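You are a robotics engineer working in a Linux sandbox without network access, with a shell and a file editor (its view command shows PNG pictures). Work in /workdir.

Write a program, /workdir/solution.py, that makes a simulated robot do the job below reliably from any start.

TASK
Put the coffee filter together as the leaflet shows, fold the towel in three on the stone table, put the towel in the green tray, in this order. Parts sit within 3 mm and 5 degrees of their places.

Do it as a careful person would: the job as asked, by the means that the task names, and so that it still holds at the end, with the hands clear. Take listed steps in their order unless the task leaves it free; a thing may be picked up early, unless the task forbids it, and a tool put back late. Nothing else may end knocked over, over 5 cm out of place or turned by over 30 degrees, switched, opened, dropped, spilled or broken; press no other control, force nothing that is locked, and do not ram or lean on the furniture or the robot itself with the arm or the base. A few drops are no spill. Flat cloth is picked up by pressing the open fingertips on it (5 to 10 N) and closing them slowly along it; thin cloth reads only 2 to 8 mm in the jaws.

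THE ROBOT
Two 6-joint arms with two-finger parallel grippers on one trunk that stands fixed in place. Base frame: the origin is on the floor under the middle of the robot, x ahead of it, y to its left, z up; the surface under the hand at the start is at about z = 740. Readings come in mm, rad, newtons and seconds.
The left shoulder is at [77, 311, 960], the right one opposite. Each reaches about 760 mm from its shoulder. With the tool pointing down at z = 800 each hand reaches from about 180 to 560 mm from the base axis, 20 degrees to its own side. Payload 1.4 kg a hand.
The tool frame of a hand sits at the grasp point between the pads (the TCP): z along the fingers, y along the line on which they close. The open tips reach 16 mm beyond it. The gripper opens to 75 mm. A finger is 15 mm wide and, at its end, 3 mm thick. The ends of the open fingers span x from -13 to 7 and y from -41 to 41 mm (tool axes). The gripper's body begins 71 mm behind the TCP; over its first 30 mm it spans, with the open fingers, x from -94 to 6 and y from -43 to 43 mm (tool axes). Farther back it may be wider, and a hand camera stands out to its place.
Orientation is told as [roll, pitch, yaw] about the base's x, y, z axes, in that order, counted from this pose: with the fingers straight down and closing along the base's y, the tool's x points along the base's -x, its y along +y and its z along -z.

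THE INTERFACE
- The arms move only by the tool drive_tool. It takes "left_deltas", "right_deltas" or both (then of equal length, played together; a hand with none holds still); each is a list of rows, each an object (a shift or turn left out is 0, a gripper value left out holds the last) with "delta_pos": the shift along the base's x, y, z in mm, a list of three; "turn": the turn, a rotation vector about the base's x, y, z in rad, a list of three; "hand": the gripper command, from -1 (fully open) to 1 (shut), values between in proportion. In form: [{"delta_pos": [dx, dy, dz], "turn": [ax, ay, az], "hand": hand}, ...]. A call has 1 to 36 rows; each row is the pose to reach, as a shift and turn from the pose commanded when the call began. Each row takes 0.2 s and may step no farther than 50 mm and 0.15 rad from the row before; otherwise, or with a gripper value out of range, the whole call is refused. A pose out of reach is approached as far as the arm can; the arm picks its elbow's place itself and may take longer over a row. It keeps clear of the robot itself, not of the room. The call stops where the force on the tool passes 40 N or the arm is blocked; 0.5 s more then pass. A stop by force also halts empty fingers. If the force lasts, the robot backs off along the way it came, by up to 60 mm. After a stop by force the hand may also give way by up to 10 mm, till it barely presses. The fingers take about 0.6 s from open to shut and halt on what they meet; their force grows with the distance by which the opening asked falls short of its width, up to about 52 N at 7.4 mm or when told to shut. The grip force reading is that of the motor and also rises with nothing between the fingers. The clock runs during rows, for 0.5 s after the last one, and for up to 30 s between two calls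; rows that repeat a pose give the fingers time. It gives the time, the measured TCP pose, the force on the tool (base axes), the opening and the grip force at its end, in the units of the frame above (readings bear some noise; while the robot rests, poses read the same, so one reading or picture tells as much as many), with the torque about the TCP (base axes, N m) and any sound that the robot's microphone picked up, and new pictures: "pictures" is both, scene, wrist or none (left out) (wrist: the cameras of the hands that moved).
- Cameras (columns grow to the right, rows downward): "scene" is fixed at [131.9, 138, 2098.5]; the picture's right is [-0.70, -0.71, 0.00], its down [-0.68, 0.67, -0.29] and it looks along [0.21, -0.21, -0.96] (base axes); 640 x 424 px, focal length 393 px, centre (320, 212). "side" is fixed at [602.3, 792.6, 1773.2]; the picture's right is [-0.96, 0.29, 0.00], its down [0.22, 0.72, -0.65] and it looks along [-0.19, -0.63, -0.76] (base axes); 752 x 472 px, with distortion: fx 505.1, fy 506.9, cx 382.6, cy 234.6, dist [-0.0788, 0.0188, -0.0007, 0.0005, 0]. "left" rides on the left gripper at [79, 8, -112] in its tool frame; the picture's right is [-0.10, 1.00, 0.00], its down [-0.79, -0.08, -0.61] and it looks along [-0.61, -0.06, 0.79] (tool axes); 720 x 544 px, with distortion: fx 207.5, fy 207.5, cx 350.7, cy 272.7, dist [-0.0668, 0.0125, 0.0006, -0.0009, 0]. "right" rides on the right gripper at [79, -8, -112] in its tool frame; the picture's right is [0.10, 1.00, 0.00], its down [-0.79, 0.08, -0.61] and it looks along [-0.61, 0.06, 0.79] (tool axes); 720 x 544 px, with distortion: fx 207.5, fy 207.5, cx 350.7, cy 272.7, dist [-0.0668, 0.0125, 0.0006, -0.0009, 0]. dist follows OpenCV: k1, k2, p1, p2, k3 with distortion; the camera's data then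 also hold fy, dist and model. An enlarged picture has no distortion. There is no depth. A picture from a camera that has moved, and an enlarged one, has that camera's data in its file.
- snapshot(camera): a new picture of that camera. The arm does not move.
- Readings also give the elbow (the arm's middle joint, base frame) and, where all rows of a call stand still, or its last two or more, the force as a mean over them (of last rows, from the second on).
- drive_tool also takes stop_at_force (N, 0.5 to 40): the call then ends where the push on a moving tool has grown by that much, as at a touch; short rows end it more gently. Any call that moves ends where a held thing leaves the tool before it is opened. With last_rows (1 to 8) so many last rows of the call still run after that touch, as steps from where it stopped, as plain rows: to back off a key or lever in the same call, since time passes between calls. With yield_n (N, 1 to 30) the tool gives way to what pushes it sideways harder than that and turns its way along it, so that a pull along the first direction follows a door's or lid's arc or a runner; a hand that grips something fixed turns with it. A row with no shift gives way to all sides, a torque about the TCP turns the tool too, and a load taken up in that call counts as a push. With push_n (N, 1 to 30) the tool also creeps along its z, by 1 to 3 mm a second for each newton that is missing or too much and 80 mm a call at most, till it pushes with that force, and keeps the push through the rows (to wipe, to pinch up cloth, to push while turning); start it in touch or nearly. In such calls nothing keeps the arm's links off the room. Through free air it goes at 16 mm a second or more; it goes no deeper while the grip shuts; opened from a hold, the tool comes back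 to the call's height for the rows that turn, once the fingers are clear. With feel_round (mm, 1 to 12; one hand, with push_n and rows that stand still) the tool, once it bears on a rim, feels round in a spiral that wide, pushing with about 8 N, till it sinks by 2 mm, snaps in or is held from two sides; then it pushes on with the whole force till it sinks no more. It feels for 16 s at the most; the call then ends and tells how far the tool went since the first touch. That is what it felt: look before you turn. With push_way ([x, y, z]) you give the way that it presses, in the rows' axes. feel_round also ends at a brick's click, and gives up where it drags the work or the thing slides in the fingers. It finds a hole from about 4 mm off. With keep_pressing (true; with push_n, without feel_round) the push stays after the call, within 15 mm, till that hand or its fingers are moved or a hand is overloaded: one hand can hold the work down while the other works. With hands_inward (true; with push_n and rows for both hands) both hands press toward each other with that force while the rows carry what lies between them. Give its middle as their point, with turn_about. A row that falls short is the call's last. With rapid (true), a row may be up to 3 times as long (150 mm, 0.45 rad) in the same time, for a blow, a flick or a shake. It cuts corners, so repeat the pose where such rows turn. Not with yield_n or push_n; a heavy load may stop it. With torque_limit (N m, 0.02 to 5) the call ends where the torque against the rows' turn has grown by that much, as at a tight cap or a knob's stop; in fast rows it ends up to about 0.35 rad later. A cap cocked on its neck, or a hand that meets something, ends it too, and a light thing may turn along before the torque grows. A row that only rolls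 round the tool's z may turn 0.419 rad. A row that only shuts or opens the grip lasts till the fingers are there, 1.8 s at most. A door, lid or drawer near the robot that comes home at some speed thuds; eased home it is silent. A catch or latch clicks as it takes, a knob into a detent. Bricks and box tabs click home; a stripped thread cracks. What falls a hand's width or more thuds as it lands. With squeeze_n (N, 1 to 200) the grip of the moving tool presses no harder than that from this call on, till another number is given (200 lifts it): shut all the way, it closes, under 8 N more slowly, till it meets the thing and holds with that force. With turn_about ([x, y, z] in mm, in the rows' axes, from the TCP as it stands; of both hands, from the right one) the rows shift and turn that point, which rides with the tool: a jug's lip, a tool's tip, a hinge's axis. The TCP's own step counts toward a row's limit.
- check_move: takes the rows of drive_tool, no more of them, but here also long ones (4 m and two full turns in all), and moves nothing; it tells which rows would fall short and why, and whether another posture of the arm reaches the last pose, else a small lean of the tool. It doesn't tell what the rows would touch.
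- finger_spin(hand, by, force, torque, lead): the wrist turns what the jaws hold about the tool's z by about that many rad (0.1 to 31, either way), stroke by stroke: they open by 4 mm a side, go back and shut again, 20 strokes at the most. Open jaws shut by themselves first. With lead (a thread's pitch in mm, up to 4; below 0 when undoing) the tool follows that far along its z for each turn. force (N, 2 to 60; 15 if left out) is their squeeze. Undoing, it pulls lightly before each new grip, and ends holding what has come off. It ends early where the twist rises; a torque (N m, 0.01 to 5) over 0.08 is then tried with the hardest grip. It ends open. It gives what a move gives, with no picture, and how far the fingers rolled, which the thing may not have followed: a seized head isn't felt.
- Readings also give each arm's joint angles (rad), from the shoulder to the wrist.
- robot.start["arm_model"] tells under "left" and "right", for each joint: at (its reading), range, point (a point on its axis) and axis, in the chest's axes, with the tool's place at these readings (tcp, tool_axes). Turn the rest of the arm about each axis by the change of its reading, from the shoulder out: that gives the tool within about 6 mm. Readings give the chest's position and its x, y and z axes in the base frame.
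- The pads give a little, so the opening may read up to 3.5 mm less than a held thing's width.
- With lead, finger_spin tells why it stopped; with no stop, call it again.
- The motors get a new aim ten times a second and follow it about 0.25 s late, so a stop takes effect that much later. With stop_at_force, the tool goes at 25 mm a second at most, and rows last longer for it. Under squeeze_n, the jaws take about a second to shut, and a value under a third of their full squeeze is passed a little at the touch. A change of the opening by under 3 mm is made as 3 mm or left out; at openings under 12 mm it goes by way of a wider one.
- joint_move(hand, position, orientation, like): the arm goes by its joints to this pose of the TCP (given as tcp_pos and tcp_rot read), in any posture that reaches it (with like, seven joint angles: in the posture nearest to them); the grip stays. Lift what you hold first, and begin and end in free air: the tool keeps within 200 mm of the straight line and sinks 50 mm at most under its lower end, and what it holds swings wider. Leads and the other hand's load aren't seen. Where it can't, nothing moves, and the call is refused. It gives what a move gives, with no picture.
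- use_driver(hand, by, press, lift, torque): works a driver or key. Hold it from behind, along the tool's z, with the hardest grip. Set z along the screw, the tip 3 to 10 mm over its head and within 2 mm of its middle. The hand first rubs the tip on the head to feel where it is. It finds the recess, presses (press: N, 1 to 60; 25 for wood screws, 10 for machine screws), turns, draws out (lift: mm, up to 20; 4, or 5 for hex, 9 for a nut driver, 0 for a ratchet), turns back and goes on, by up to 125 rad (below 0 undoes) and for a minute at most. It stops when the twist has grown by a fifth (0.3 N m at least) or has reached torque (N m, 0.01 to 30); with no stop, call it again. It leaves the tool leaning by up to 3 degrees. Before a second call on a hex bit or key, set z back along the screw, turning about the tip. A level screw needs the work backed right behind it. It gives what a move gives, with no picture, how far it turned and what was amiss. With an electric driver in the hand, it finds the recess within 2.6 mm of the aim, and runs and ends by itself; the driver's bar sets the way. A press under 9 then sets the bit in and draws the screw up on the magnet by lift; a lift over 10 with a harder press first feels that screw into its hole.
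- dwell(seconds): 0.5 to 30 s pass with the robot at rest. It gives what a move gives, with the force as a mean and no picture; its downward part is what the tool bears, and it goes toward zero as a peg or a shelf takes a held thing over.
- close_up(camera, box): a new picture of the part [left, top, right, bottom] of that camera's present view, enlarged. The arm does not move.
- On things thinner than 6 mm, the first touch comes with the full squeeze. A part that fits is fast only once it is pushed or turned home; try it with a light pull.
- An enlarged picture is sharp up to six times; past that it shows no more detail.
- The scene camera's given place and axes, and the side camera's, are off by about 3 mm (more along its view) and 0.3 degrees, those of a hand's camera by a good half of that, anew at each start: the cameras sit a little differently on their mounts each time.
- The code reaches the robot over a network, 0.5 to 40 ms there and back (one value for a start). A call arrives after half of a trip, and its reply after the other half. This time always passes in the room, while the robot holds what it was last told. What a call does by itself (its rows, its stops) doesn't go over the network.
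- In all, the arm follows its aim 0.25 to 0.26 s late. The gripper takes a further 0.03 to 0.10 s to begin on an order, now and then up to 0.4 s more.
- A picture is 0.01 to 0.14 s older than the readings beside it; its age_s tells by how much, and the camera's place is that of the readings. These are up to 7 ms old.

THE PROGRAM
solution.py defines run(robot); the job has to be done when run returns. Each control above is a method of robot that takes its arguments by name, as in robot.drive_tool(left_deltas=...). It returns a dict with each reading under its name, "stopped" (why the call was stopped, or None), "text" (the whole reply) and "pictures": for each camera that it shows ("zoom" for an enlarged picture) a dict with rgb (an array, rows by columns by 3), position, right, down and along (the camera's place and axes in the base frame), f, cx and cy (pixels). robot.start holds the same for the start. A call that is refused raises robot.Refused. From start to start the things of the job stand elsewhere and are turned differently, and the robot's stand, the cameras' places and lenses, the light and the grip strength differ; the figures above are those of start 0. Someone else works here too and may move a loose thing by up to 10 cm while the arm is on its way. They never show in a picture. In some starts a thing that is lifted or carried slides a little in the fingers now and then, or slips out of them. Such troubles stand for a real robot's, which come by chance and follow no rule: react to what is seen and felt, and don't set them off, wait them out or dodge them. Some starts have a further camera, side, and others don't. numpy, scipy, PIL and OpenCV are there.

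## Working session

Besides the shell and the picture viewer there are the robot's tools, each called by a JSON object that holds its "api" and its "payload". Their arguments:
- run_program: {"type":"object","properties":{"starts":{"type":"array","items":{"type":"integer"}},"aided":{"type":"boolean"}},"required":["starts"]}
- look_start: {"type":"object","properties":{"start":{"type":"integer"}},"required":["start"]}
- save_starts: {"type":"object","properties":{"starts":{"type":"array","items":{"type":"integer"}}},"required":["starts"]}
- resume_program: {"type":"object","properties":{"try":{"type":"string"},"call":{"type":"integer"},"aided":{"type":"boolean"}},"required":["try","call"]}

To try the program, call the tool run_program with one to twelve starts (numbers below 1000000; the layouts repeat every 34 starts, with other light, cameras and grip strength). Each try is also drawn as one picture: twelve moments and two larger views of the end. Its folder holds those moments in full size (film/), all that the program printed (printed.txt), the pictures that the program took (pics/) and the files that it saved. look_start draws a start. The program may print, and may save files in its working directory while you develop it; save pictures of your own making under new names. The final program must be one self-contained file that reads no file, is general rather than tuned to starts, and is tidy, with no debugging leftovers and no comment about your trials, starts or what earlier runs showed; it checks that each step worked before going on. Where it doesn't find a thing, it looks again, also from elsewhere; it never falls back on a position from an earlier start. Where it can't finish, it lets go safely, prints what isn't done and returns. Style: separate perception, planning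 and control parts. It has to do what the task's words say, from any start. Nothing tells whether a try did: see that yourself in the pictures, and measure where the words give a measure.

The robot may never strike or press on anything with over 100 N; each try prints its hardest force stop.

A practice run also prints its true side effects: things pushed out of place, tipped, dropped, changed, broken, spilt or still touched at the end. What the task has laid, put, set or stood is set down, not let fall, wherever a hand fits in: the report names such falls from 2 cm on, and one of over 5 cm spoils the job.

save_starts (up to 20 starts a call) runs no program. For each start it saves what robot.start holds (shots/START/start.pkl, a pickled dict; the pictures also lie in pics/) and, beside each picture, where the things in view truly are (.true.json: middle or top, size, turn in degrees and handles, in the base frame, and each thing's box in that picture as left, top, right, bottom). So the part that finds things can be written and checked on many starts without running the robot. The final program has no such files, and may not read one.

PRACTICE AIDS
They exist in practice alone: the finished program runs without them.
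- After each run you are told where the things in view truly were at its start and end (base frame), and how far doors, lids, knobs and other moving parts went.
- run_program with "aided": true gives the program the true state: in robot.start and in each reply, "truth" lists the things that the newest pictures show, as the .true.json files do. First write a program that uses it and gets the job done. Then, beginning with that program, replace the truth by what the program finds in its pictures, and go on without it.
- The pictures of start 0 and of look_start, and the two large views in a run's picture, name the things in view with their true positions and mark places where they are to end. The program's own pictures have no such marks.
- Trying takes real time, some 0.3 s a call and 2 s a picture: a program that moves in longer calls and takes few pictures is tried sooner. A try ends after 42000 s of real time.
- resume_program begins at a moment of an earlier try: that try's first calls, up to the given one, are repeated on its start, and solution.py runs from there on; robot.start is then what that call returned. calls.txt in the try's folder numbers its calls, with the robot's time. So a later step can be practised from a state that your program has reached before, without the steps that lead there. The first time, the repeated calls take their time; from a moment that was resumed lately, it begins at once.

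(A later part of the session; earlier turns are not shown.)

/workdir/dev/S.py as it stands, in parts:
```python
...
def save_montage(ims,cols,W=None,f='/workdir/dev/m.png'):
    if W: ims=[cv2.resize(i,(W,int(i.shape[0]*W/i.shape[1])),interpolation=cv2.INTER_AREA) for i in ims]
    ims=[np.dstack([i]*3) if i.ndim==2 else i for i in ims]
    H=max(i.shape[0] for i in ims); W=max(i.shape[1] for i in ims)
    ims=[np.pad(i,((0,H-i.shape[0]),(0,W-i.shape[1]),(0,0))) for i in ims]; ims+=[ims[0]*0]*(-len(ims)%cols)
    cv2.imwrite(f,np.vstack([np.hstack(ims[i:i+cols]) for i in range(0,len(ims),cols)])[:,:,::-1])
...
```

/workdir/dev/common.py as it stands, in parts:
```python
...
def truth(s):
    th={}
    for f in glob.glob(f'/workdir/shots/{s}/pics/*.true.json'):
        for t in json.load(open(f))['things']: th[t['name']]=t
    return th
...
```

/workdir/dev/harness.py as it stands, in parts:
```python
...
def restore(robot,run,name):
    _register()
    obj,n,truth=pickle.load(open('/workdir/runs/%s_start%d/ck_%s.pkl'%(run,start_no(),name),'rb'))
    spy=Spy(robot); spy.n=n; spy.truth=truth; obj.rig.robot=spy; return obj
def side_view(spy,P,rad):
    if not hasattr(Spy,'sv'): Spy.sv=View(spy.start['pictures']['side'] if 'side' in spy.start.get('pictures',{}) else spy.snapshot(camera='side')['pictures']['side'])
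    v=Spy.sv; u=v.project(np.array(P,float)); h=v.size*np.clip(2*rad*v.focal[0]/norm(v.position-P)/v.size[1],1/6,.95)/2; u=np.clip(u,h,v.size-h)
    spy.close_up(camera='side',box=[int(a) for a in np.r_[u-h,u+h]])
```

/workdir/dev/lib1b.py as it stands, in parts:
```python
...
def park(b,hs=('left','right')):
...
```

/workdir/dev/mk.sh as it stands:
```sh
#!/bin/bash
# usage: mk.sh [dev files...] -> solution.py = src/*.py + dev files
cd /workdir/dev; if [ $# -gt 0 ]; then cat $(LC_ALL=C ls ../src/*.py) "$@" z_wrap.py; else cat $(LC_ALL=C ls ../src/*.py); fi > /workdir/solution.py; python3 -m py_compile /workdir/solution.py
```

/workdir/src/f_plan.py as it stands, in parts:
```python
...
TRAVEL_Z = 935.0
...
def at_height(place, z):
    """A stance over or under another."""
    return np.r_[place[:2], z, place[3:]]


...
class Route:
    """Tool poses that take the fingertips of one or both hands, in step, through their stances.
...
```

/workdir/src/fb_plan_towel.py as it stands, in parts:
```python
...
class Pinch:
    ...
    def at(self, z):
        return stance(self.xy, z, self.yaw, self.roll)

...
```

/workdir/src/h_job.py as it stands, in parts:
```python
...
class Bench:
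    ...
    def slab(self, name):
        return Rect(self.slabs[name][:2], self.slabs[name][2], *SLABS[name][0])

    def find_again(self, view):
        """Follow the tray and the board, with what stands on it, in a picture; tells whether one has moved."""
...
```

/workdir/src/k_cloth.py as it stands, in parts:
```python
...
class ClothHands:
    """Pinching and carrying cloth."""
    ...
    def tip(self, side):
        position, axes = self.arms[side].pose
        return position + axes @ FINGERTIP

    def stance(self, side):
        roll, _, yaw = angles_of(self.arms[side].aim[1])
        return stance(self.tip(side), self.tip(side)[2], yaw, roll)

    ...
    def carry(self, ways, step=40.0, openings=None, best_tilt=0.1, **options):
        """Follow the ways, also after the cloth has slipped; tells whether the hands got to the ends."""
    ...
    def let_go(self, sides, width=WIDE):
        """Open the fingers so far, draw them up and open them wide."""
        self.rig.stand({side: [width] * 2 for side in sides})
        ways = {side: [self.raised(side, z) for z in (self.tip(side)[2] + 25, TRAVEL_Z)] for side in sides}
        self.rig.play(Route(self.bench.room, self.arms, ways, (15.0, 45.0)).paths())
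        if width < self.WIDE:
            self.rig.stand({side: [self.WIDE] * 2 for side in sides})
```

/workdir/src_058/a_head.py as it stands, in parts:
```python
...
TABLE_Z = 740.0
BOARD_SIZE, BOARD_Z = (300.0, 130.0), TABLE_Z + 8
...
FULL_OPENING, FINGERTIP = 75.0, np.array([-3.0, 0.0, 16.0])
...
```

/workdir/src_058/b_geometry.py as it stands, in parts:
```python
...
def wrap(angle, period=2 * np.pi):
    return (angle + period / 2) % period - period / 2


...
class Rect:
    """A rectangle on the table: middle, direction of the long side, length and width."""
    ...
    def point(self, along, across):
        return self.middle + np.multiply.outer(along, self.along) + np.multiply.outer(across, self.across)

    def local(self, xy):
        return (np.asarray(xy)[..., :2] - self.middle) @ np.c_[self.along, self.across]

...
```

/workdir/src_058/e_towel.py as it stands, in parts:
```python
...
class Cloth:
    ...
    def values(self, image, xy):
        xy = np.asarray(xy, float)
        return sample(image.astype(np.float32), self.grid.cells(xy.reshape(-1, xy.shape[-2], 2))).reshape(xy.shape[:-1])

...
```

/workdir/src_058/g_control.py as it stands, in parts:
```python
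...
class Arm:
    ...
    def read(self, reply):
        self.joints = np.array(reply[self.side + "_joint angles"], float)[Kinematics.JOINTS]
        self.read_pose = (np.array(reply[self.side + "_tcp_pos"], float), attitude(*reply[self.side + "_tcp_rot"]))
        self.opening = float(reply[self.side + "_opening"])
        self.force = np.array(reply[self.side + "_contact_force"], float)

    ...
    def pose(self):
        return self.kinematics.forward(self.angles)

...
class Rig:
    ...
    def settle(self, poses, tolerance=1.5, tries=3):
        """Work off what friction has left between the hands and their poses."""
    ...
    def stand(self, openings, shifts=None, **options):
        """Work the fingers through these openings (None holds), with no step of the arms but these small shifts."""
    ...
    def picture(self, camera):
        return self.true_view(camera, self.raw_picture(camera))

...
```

View /workdir/dev/m.png

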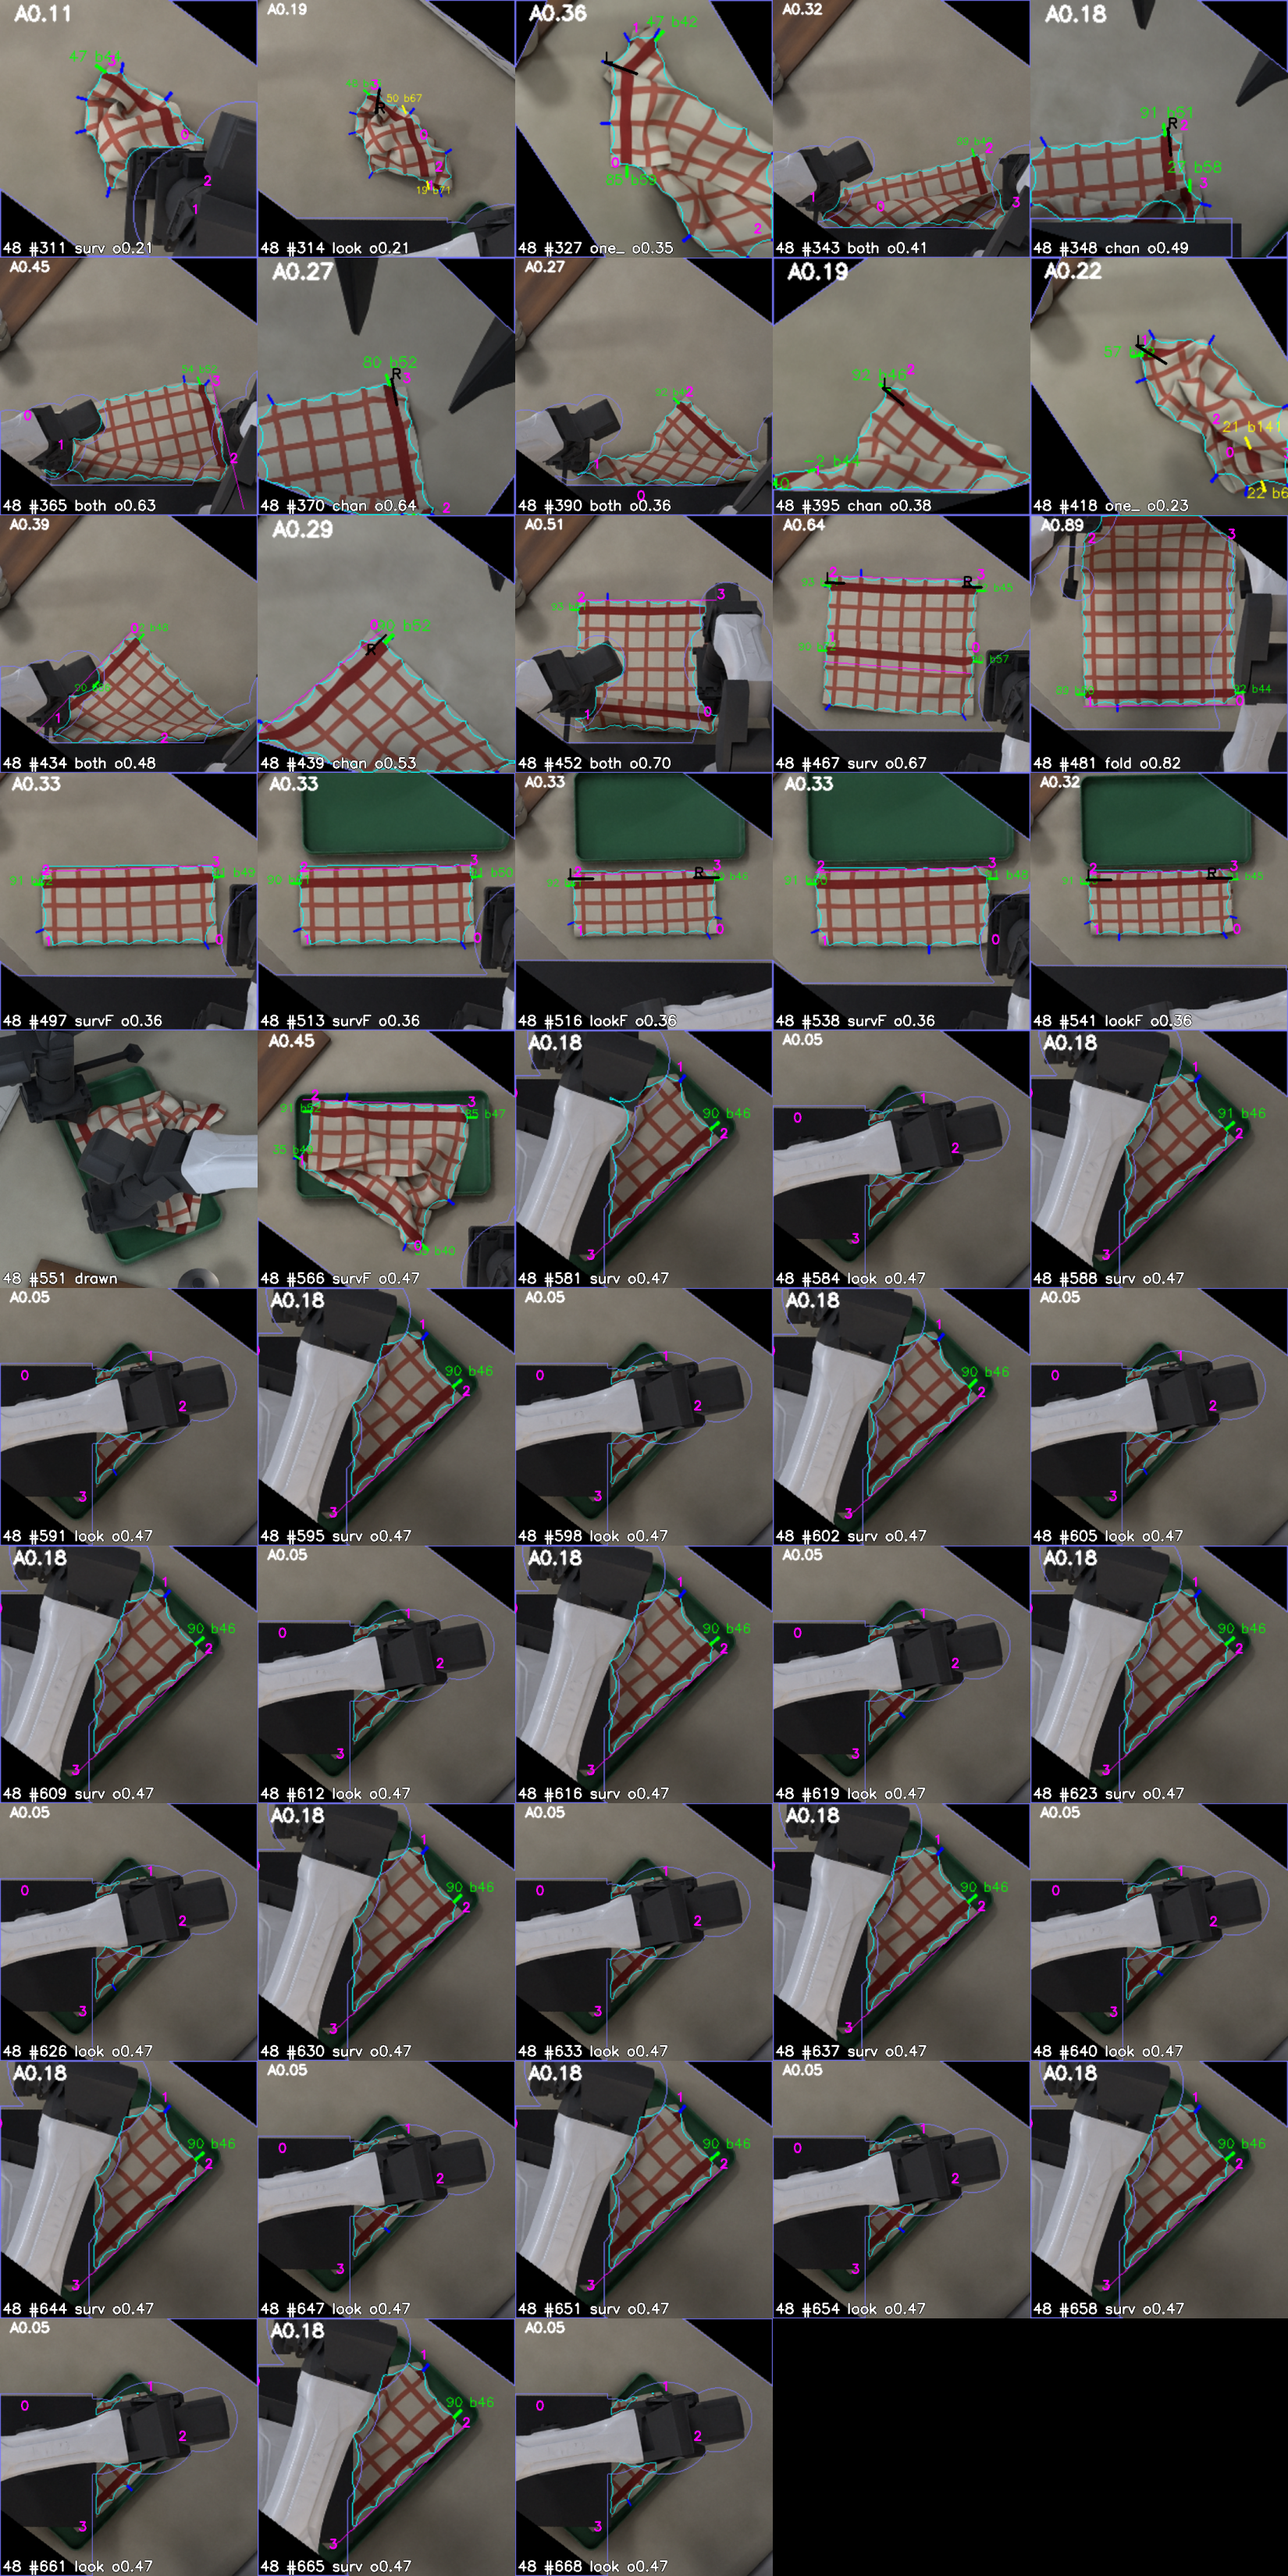

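View /workdir/runs/062_start48/film.png

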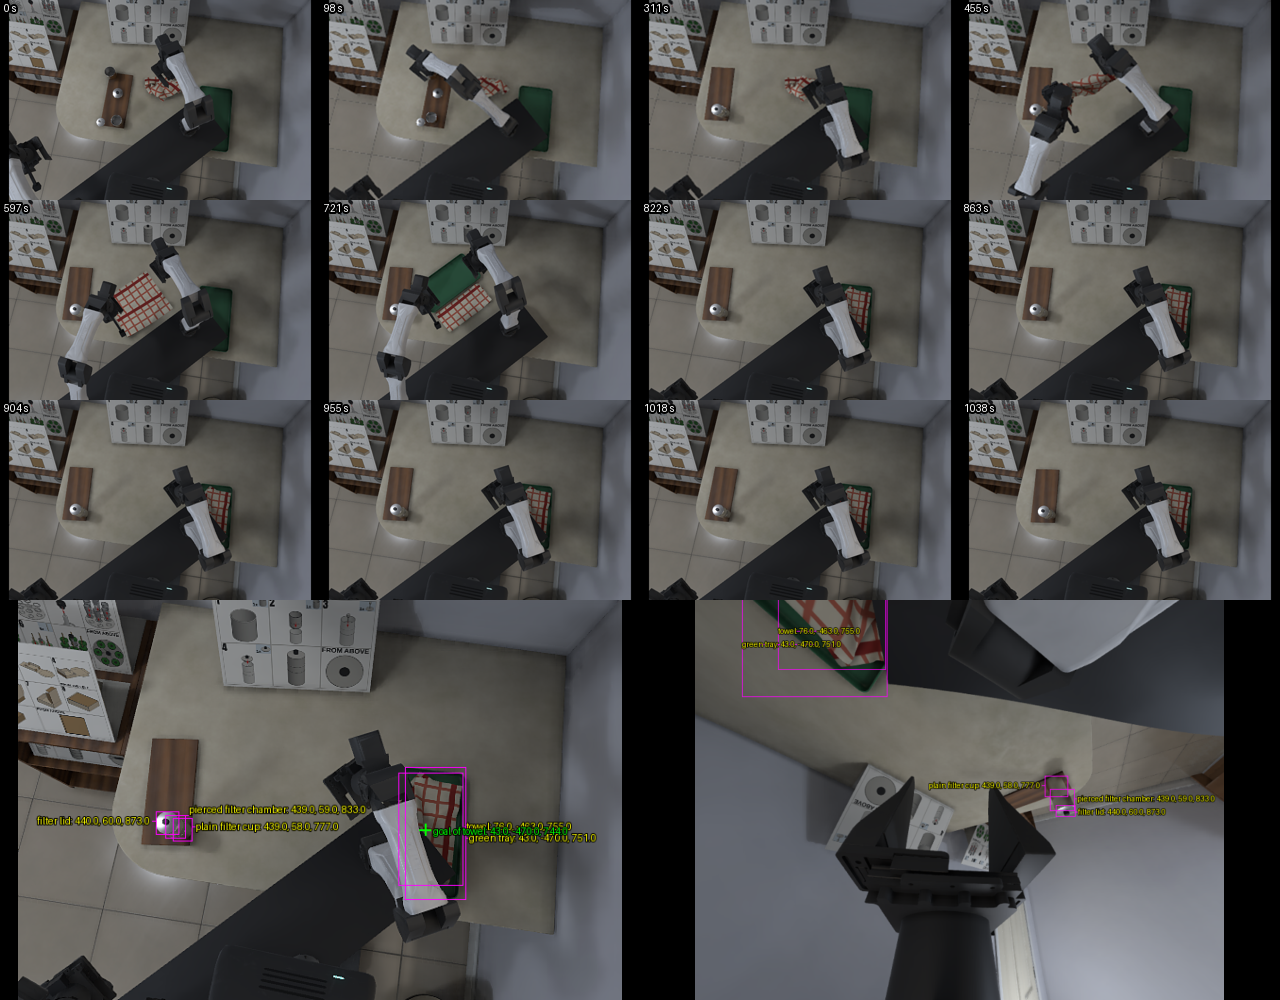

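```bash
cd /workdir/dev; grep -E "^#(27[1-6]|28[1-5]|67[1-6]|71[3-8]) " ../runs/062_start48/log.txt | cut -c1-330; for r in 049 050 051 052 053 054 055 056 057; do for d in ../runs/${r}_start*; do [ -f $d/log.txt ] && grep -E "^(DRAWN|PACKET)" $d/log.txt | grep -A1 DRAWN | grep -v '^--' | paste - - | awk -v d=$(basename $d) '{print d,$3,$4,$5,"flaw",$11,$13,$14,$15,$16,$17}'; done; done; grep -n "def play" -A62 ../src/g_control.py
```

```text
#271 t=260/3 r[15] [355.2, -156.0, 769.8] F[-0.6, 0.2, 1.5] op 75.0 
#272 t=262/5 r[8] [356.6, -155.4, 763.6] F[-0.7, 0.6, 1.8] op 75.0 {'push_n': 3.0, 'push_way': [0, 0, -1]}
#273 t=268/14 r[29] [525.1, 1.4, 769.9] F[3.2, -0.7, 7.8] op 75.0 {'push_n': 3.0, 'push_way': [0, 0, -1]}
#274 t=269/15 r[2] [536.3, 10.9, 771.8] F[1.3, -0.2, 0.9] op 75.0 
#275 t=271/16 r[7] [534.0, 7.4, 951.8] F[0.2, 0.1, -2.1] op 75.0 
#276 t=274/19 r[13] [180.0, -333.1, 1032.7] F[-0.8, 0.9, -2.4] op 75.0 
#281 t=281/25 r[1] [413.8, -107.3, 770.4] F[3.9, 2.2, -1.8] op 75.0 
#282 t=283/27 r[8] [412.2, -108.8, 764.6] F[-1.1, -0.3, 2.1] op 75.0 {'push_n': 3.0, 'push_way': [0, 0, -1]}
#283 t=288/32 r[20] [538.0, 10.9, 773.8] F[-5.7, -4.6, 0.7] op 75.0 {'push_n': 3.0, 'push_way': [0, 0, -1]}
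#284 t=289/33 r[2] [536.3, 10.5, 773.6] F[-6.0, -3.8, 0.7] op 75.0 
#285 t=290/34 r[7] [536.4, 8.0, 952.8] F[0.5, 0.3, -1.4] op 75.0 
#671 t=940/1204 r[1] [543.6, 24.7, 771.9] F[-6.3, -4.6, -0.5] op 74.5 
#672 t=942/1206 r[8] [541.2, 24.4, 769.4] F[2.0, -0.4, 8.7] op 74.5 {'push_n': 6.0, 'push_way': [0, 0, -1]}
#673 t=948/1212 r[27] [419.9, -110.1, 759.3] F[6.4, 5.0, 7.5] op 74.5 {'push_n': 6.0, 'push_way': [0, 0, -1]}
#674 t=949/1213 r[2] [420.2, -110.1, 759.4] F[5.6, 6.1, 7.5] op 74.5 
#675 t=951/1214 r[7] [380.6, -135.1, 936.7] F[0.8, 0.1, -0.5] op 74.5 
#676 t=953/1215 r[9] [179.9, -334.6, 1038.2] F[-0.8, 0.9, -0.5] op 74.5 
#713 t=1024/1280 r[1] [530.6, 10.4, 772.2] F[6.4, 3.5, 1.2] op 74.5 
#714 t=1026/1283 r[8] [530.2, 9.9, 770.5] F[3.7, -0.4, 8.3] op 74.5 {'push_n': 6.0, 'push_way': [0, 0, -1]}
#715 t=1032/1290 r[25] [411.9, -105.9, 757.7] F[7.4, 6.1, 7.2] op 74.5 {'push_n': 6.0, 'push_way': [0, 0, -1]}
#716 t=1033/1291 r[2] [411.8, -106.0, 757.7] F[7.1, 5.9, 6.9] op 74.5 
#717 t=1035/1292 r[7] [377.3, -133.3, 943.3] F[0.5, 0.7, -0.6] op 74.5 
#718 t=1037/1293 r[9] [180.4, -336.8, 1034.2] F[-0.9, 0.0, -2.1] op 74.5 
049_start137 19 [2.7, 3.3] flaw 6 [3 5 6 3] hems
049_start138 20 [5.1, 3.4] flaw 17 [8 7 1 5] hems
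049_start139 17 [2.9, 6.1] flaw 6 [5 4 6 4] hems
049_start140 18 [3.4, 2.0] flaw 24 [13 11 10 10] hems
049_start141 22 [6.3, 2.9] flaw 14 [10 11 7 7] hems
049_start143 23 [3.1, 3.4] flaw inf [0 8 1 7] hems
049_start143 31 [3.8, 6.1] flaw 71 [ 2 8 4 10]
049_start143 37 [4.4, 4.0] flaw inf [14 17 9 1] hems
049_start144 26 [12.4, 3.1] flaw 19 [13 9 8 21] hems
049_start144 17 [3.2, 7.0] flaw 6 [ 9 3 0 13]
049_start147 15 [2.6, 3.1] flaw 21 [10 7 9 21] hems
049_start149 28 [4.6, 3.6] flaw 8 [10 6 4 10] hems
049_start151 35 [2.6, 5.5] flaw 16 [ 5 6 13 13]
052_start143 16 [2.5, 2.7] flaw 22 [5 5 2 7] hems
052_start160 43 [2.6, 3.3] flaw 76 [ 7 35 35 4]
052_start160 38 [3.1, 3.7] flaw 24 [7 7 9 4] hems
052_start161 19 [3.4, 3.4] flaw 3 [ 9 4 8 17]
052_start162 30 [2.7, 2.9] flaw 23 [ 8 13 7 5]
052_start162 18 [3.2, 3.5] flaw 21 [20 18 6 9] hems
052_start163 36 [2.7, 2.7] flaw 32 [16 2 4 15] hems
052_start164 20 [5.9, 2.7] flaw 54 [39 38 27 17] hems
052_start164 34 [2.9, 2.9] flaw 26 [ 9 10 8 21]
052_start165 23 [3.1, 2.2] flaw 25 [12 14 14 12] hems
052_start165 16 [2.8, 6.7] flaw 22 [15 29 8 18] hems
052_start166 15 [3.1, 3.1] flaw 9 [ 3 10 10 2]
052_start167 26 [3.2, 3.2] flaw 6 [9 7 2 3] hems
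052_start167 15 [2.7, 3.4] flaw 9 [9 2 6 5] hems
052_start169 28 [3.6, 2.8] flaw 15 [20 2 5 19] hems
052_start170 15 [2.9, 2.9] flaw 8 [2 5 5 2] hems
052_start40 61 [5.5, 2.3] flaw 82 [41 27 2 38] hems
052_start40 23 [2.7, 3.5] flaw 22 [16 16 6 19] hems
052_start40 27 [3.1, 2.7] flaw 19 [ 7 19 0 18]
053_start161 19 [6.9, 10.4] flaw 86 [16 52 53 44] hems
054_start161 21 [3.4, 11.6] flaw 107 [10 61 64 32] hems
055_start161 21 [6.2, 11.9] flaw 139 [27 75 78 50] hems
056_start161 18 [2.2, 3.4] flaw 37 [12 9 11 14] hems
057_start172 20 [2.6, 2.9] flaw 15 [2 3 2 1] hems
057_start173 39 [3.3, 2.5] flaw 24 [ 8 11 9 7]
057_start174 21 [3.3, 3.0] flaw 18 [4 5 4 5] hems
057_start175 38 [3.2, 2.9] flaw 109 [56 12 14 56] hems
057_start175 20 [2.9, 2.9] flaw 12 [4 7 3 2] hems
057_start176 37 [3.1, 2.8] flaw 17 [ 6 9 1 14]
057_start177 19 [5.1, 2.5] flaw 19 [11 6 8 13] hems
057_start178 18 [2.7, 2.4] flaw 11 [14 8 3 14] hems
057_start179 31 [2.3, 3.1] flaw 13 [12 0 2 13] hems
057_start180 19 [2.5, 2.9] flaw 24 [ 8 8 11 13]
057_start181 19 [3.5, 3.2] flaw 14 [ 5 7 4 11]
057_start182 17 [2.7, 2.9] flaw 16 [5 4 3 5] hems
149:    def play(self, paths, reversal=1.0, **options):
150-        """Move the hands together along paths of equal length; tells whether they got to the ends."""
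151-        plans = {side: [(*entry, point[2]) for entry, point in zip(self.arms[side].commands(path, reversal), path)]
152-                 for side, path in paths.items()}
153-        whole = True
154-        while whole and any(plans.values()):
155-            plans = self.divided(plans)
156-            count = max(map(len, plans.values()))
157-            size = int(np.ceil(count / np.ceil(count / 36)))
158-            whole = self.play_rows({side: plan[:size] for side, plan in plans.items()}, options)
159-            plans = {side: plan[size:] for side, plan in plans.items()}
160-        for side, path in paths.items():
161-            self.arms[side].aim = path[-1][:2] if whole else self.arms[side].pose
162-        return whole
163-
164:    def play_rows(self, plans, options):
165-        before, whole = {side: self.arms[side].joints for side in plans}, True
166-        self.drive({side: self.rows(self.arms[side], [row[0] for row in plan], [row[2] for row in plan])
167-                    for side, plan in plans.items()}, options)
168-        for side, plan in plans.items():
169-            arm = self.arms[side]
170-            short = self.cut_short or norm(arm.kinematics.forward(plan[-1][0])[0] - arm.read_pose[0]) > 25
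171-            command, lean, _ = min(plan, key=lambda row: norm(row[0] - arm.joints)) if short else plan[-1]
172-            arm.arrived(command, lean, abs(arm.joints - before[side]) > 0.003, not short)
173-            whole &= not short
174-        return whole
175-
176-    def drive(self, rows, options):
177-        try:
178-            self.take(self.robot.drive_tool(**{side + "_deltas": rows[side] for side in rows}, **options))
179-        except self.robot.Refused as refusal:
180-            raise Failure(f"a move was refused ({refusal})") from refusal
181-
182-    def move(self, side, position=None, axes=None, opening=None, step=40.0, **options):
183-        return self.play({side: line(self.arms[side].aim, position, axes, opening, step)}, **options)
184-
185-    def move_all(self, poses, step=40.0, **options):
186-        """Take several hands through their poses, in step with each other from pose to pose."""
187-        paths = {side: [] for side in poses}
188-        for goals in zip(*poses.values()):
189-            starts = {side: paths[side][-1] if paths[side] else self.arms[side].aim for side in poses}
190-            count = max(len(line(starts[side], *goal, step=step)) for side, goal in zip(poses, goals))
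191-            for side, goal in zip(poses, goals):
192-                paths[side] += line(starts[side], *goal, count=count)
193-        return self.play(paths, **options)
194-
195-    def settle(self, poses, tolerance=1.5, tries=3):
196-        """Work off what friction has left between the hands and their poses."""
197-        for _ in range(tries):
198-            paths = {}
199-            for side, (position, axes) in poses.items():
200-                p, r = self.arms[side].pose
201-                if norm(p - position) > tolerance or norm(rotvec(r @ axes.T)) > 0.012 * tolerance:
202-                    self.arms[side].unsure = True
203-                    self.arms[side].lead = self.arms[side].lean * Arm.FRICTION
204-                    paths[side] = line((p, r), position, axes, step=15.0)
205-            if not paths:
206-                break
207-            self.play(paths, reversal=0.75)
208-
209-    def shift(self, side, way, **options):
210-        """Move a hand by this much from where it truly is, without turning it."""
211-        start = self.arms[side].pose
212-        return self.play({side: line(start, start[0] + way, step=10.0)}, **options)
213-
214-    def nudge(self, side, own, goal, tolerance, tries=4):
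215-        """Bring the tool's point own to the goal with the three stiff joints alone."""
216-        arm = self.arms[side]
217-        for attempt in range(tries):
218-            self.rest()
219-            position, axes, points, hinges = arm.kinematics.chain(arm.angles)
220-            point = position + axes @ own
221-            if norm((goal - point) * [1, 1, 0.6]) < tolerance:
222-                break
223-            step = np.linalg.solve(np.cross(hinges[:3], point - points[:3]).T, goal - point)
224-            self.play({side: [(*arm.kinematics.forward(arm.angles + np.r_[step, 0, 0, 0]), None)]},
225-                      reversal=0.7 if attempt == 0 else 0.35)
226-
```

```bash
cd /workdir/dev; grep -n "def stand" -A22 ../src/g_control.py; cat > e43.py <<'EOF'
def run(robot):
    B=restore(robot,'059','filter'); rig=B.rig; spy=rig.robot; rig.still=False
    for a in rig.arms.values(): a.read(robot.start); a.aim=a.pose; a.unsure=True
    H=ClothHands(B); arm=rig.arms['right']
    def bd():
        B.park(); B.find_again(rig.picture('scene')); b=B.slab('board'); print('BOARD',spy.truth['coffee filter board']['centre'],spy.truth['coffee filter board']['yaw'],spy.truth['filter lid']['centre'])
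        return Rect(b.middle,B.table.angle+wrap(b.angle-B.table.angle,np.pi),*BOARD_SIZE)
    def down(first,N):
        H.carry({"right": [at_height(first, z) for z in (TRAVEL_Z, BOARD_Z + 40, BOARD_Z + 6)]},(45.0, 40.0, 14.0), {"right": FULL_OPENING})
        rig.settle({"right": arm.aim}, 2.0, 1); rig.stand({"right": [None] * 8}, push_n=N,push_way=[0,0,-1])
    def say(t,b): rig.picture('scene'); print(t,'tip',b.local(H.tip('right')),H.tip('right')[2]-740,'tilt %.2f'%np.arccos(-arm.pose[1][2,2]),'F',arm.force[:2]@b.across,arm.force[2],'board',b.local(spy.truth['coffee filter board']['centre']))
    for N in (8.,14.):
        b=bd(); down(stance(b.point(-12,-25),BOARD_Z,b.angle+np.pi/2),N); say('DRAG %d'%N,b)
        for k in range(4):
            rig.stand({'right':[None]*8},{'right':np.outer(np.arange(1,9)*4,at(-b.across,0))},push_n=N,push_way=[0,0,-1]); say('DRAG %d'%N,b)
        side_view(spy,H.tip('right'),200)
        H.let_go(['right'],75.)
    for sense in (-1,1):
        b=bd(); first=stance(b.point(-12,-sense*80),TABLE_Z,b.angle+np.pi/2)
        if Route(B.room,rig.arms,{'right':[first]},np.inf).lack>0: print('NOREACH'); continue
        down(first,4.); say('PUSH',b)
        for k in range(3):
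            H.carry({'right':[first+np.r_[sense*b.across*35*(k+1),-2,0,0]]},9.); say('PUSH %d'%sense,b)
        H.let_go(['right'],75.)
    bd()
EOF
./mk.sh harness.py e43.py
```

```text
227:    def stand(self, openings, shifts=None, **options):
228-        """Work the fingers through these openings (None holds), with no step of the arms but these small shifts."""
229-        rows = {side: [{} if w is None else {"hand": grip_command(w)} for w in widths]
230-                for side, widths in openings.items()}
231-        for side in shifts or ():
232-            for row, shift in zip(rows[side], shifts[side]):
233-                row["delta_pos"] = shift.tolist()
234-        self.drive(rows, options)
235-        if "push_n" in options:
236-            for side in openings:
237-                arm = self.arms[side]
238-                arm.aim, arm.unsure = arm.pose, True
239-
240-    def is_clear(self, paths):
241-        """Whether the robot itself finds these paths free and in reach."""
242-        rows = {}
243-        for side, path in paths.items():
244-            arm = self.arms[side]
245-            commands = [command for command, _ in arm.commands(path[::-1][::1 + len(path) // 36][::-1], 0.0)]
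246-            rows[side + "_deltas"] = self.rows(arm, commands, [None] * len(commands))
247-        try:
248-            return "short" not in self.robot.check_move(**rows)["text"]
249-        except self.robot.Refused:
```

{"api": "resume_program", "payload": {"try": "062_start48", "call": 307, "aided": true}}

```text
start 48: the program ran to its end; ended at 415 s after 69 calls; force stops 3, the hardest at 45 N; side effects: none; picture: runs/063_start48/film.png
truly, at the start (base frame, mm): plain filter cup middle [322.0, -41.0, 777.0], turned 1.0 degrees; pierced filter chamber middle [556.0, -161.0, 782.0], turned -131.0 degrees; filter plunger middle [375.0, 34.0, 773.0], turned 134.0 degrees; filter lid middle [451.0, -129.0, 761.0], turned 45.0 degrees; towel middle [319.0, -360.0, 762.0], its own corners [[338.0, -398.0, 741.0], [236.0, -412.0, 741.0], [274.0, -429.0, 776.0], [438.0, -299.0, 741.0]], 21% lying open; stone table top [350.0, -421.0, 740.0], turned -135.0 degrees; green tray middle [35.0, -461.0, 751.0], turned -134.0 degrees; coffee filter board middle [426.0, -105.0, 744.0], turned -135.0 degrees
truly, at the end (base frame, mm): plain filter cup middle [471.0, 84.0, 777.0], turned 11.0 degrees; pierced filter chamber middle [472.0, 85.0, 833.0], turned -96.0 degrees; filter lid middle [472.0, 86.0, 873.0], turned 78.0 degrees; towel middle [319.0, -360.0, 762.0], its own corners [[338.0, -398.0, 741.0], [236.0, -412.0, 741.0], [274.0, -429.0, 776.0], [438.0, -299.0, 741.0]], 21% lying open; stone table top [350.0, -421.0, 740.0], turned -135.0 degrees; green tray middle [35.0, -461.0, 751.0], turned -134.0 degrees
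```

```bash
cd /workdir/dev; grep -E "^(BOARD|DRAG|PUSH|NORE)|stopped|passed" ../runs/063_start48/log.txt | cut -c1-420; python3 - <<'EOF'
from S import *
fs=sorted(glob.glob('/workdir/runs/063_start48/pics/*zoom*.png'))[-2:]; print(fs)
save_montage([np.clip(cv2.imread(f)[:,:,::-1]*1.5,0,255).astype(np.uint8) for f in fs],2,600)
EOF
```

```text
BOARD [426.0, -105.0, 744.0] -135.0 [473.0, 87.0, 873.0]
DRAG 8 tip [-11.4 -23.9] 10.965489938720339 tilt 0.51 F 0.04041404144429999 11.2 board [4.2 5. ]
DRAG 8 tip [ -7.9 -28.9] 12.376887318816785 tilt 0.62 F 6.8312535339579155 5.3 board [4.2 5. ]
DRAG 8 tip [ -9.1 -47.8] 10.752179729401519 tilt 0.67 F 5.8663970107758985 7.8 board [4.8 4.3]
DRAG 8 tip [ -9.7 -81. ] 3.1158085298598053 tilt 0.67 F 7.63553522669848 4.8 board [4.1 3.6]
DRAG 8 tip [ -7.8 -99.3] 1.9373006374834176 tilt 0.73 F 9.08958286881202 7.5 board [4.1 3.6]
BOARD [583.0, 46.0, 744.0] -130.0 [472.0, 86.0, 873.0]
DRAG 14 tip [-11.1 -23.3] 8.418927610181754 tilt 0.51 F -5.174972582024097 16.1 board [4.1 3.6]
DRAG 14 tip [ -8.8 -26.1] 10.523555195744166 tilt 0.63 F 4.012697398161132 10.1 board [4.1 3.6]
DRAG 14 tip [ -7.8 -34.7] 9.343315212529319 tilt 0.73 F 6.452430803146102 10.5 board [4.1 3.6]
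DRAG 14 tip [ -7.5 -59.2] 5.920503718314194 tilt 0.77 F 5.575868990459852 14.3 board [4.7 2.8]
#311 t=380/87 r[8] [522.4, -4.2, 762.5] F[-3.6, -2.1, 5.1] op 75.0 {'push_n': 14.0, 'push_way': [0, 0, -1]} stops so far: 1, the hardest at 40 N stopped in row 5 (right hand): the force on the tool passed its limit at 40 N (the readings are from after the stop); the commanded pose is now the measured one
DRAG 14 tip [ -7.  -71.1] 5.604289170579477 tilt 0.76 F -2.526783677546209 4.0 board [4.7 2.8]
BOARD [584.0, 46.0, 744.0] -130.0 [472.0, 86.0, 873.0]
NOREACH
BOARD [584.0, 46.0, 744.0] -130.0 [472.0, 86.0, 873.0]
PUSH tip [-12.2 -76.8] 2.677075837654911 tilt 0.27 F 0.33591981349845756 6.2 board [4.8 4.3]
PUSH 1 tip [-12.3 -76.3] -0.6026029160890403 tilt 0.28 F -4.156176302716753 18.2 board [4.8 4.3]
#329 t=403/117 r[8] [518.9, 0.3, 759.4] F[3.5, 0.7, 9.7] op 75.0  stops so far: 2, the hardest at 45 N stopped in row 7 (right hand): the force on the tool passed its limit at 45 N (the readings are from after the stop); the commanded pose is now the measured one
PUSH 1 tip [-12.2 -75.5] 2.873688292715201 tilt 0.28 F -6.506370559271429 8.6 board [4.8 4.3]
#332 t=407/121 r[12] [518.4, -0.4, 760.1] F[-5.6, -5.7, 6.6] op 74.5  stops so far: 3, the hardest at 45 N stopped in row 10 (right hand): the force on the tool passed its limit at 44 N (the readings are from after the stop); the commanded pose is now the measured one
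PUSH 1 tip [-12.7 -77.5] 1.690262758947938 tilt 0.32 F -5.9326180436477225 7.6 board [4.8 4.3]
BOARD [584.0, 46.0, 744.0] -130.0 [472.0, 86.0, 873.0]
['/workdir/runs/063_start48/pics/368_zoom.png', '/workdir/runs/063_start48/pics/391_zoom.png']
```

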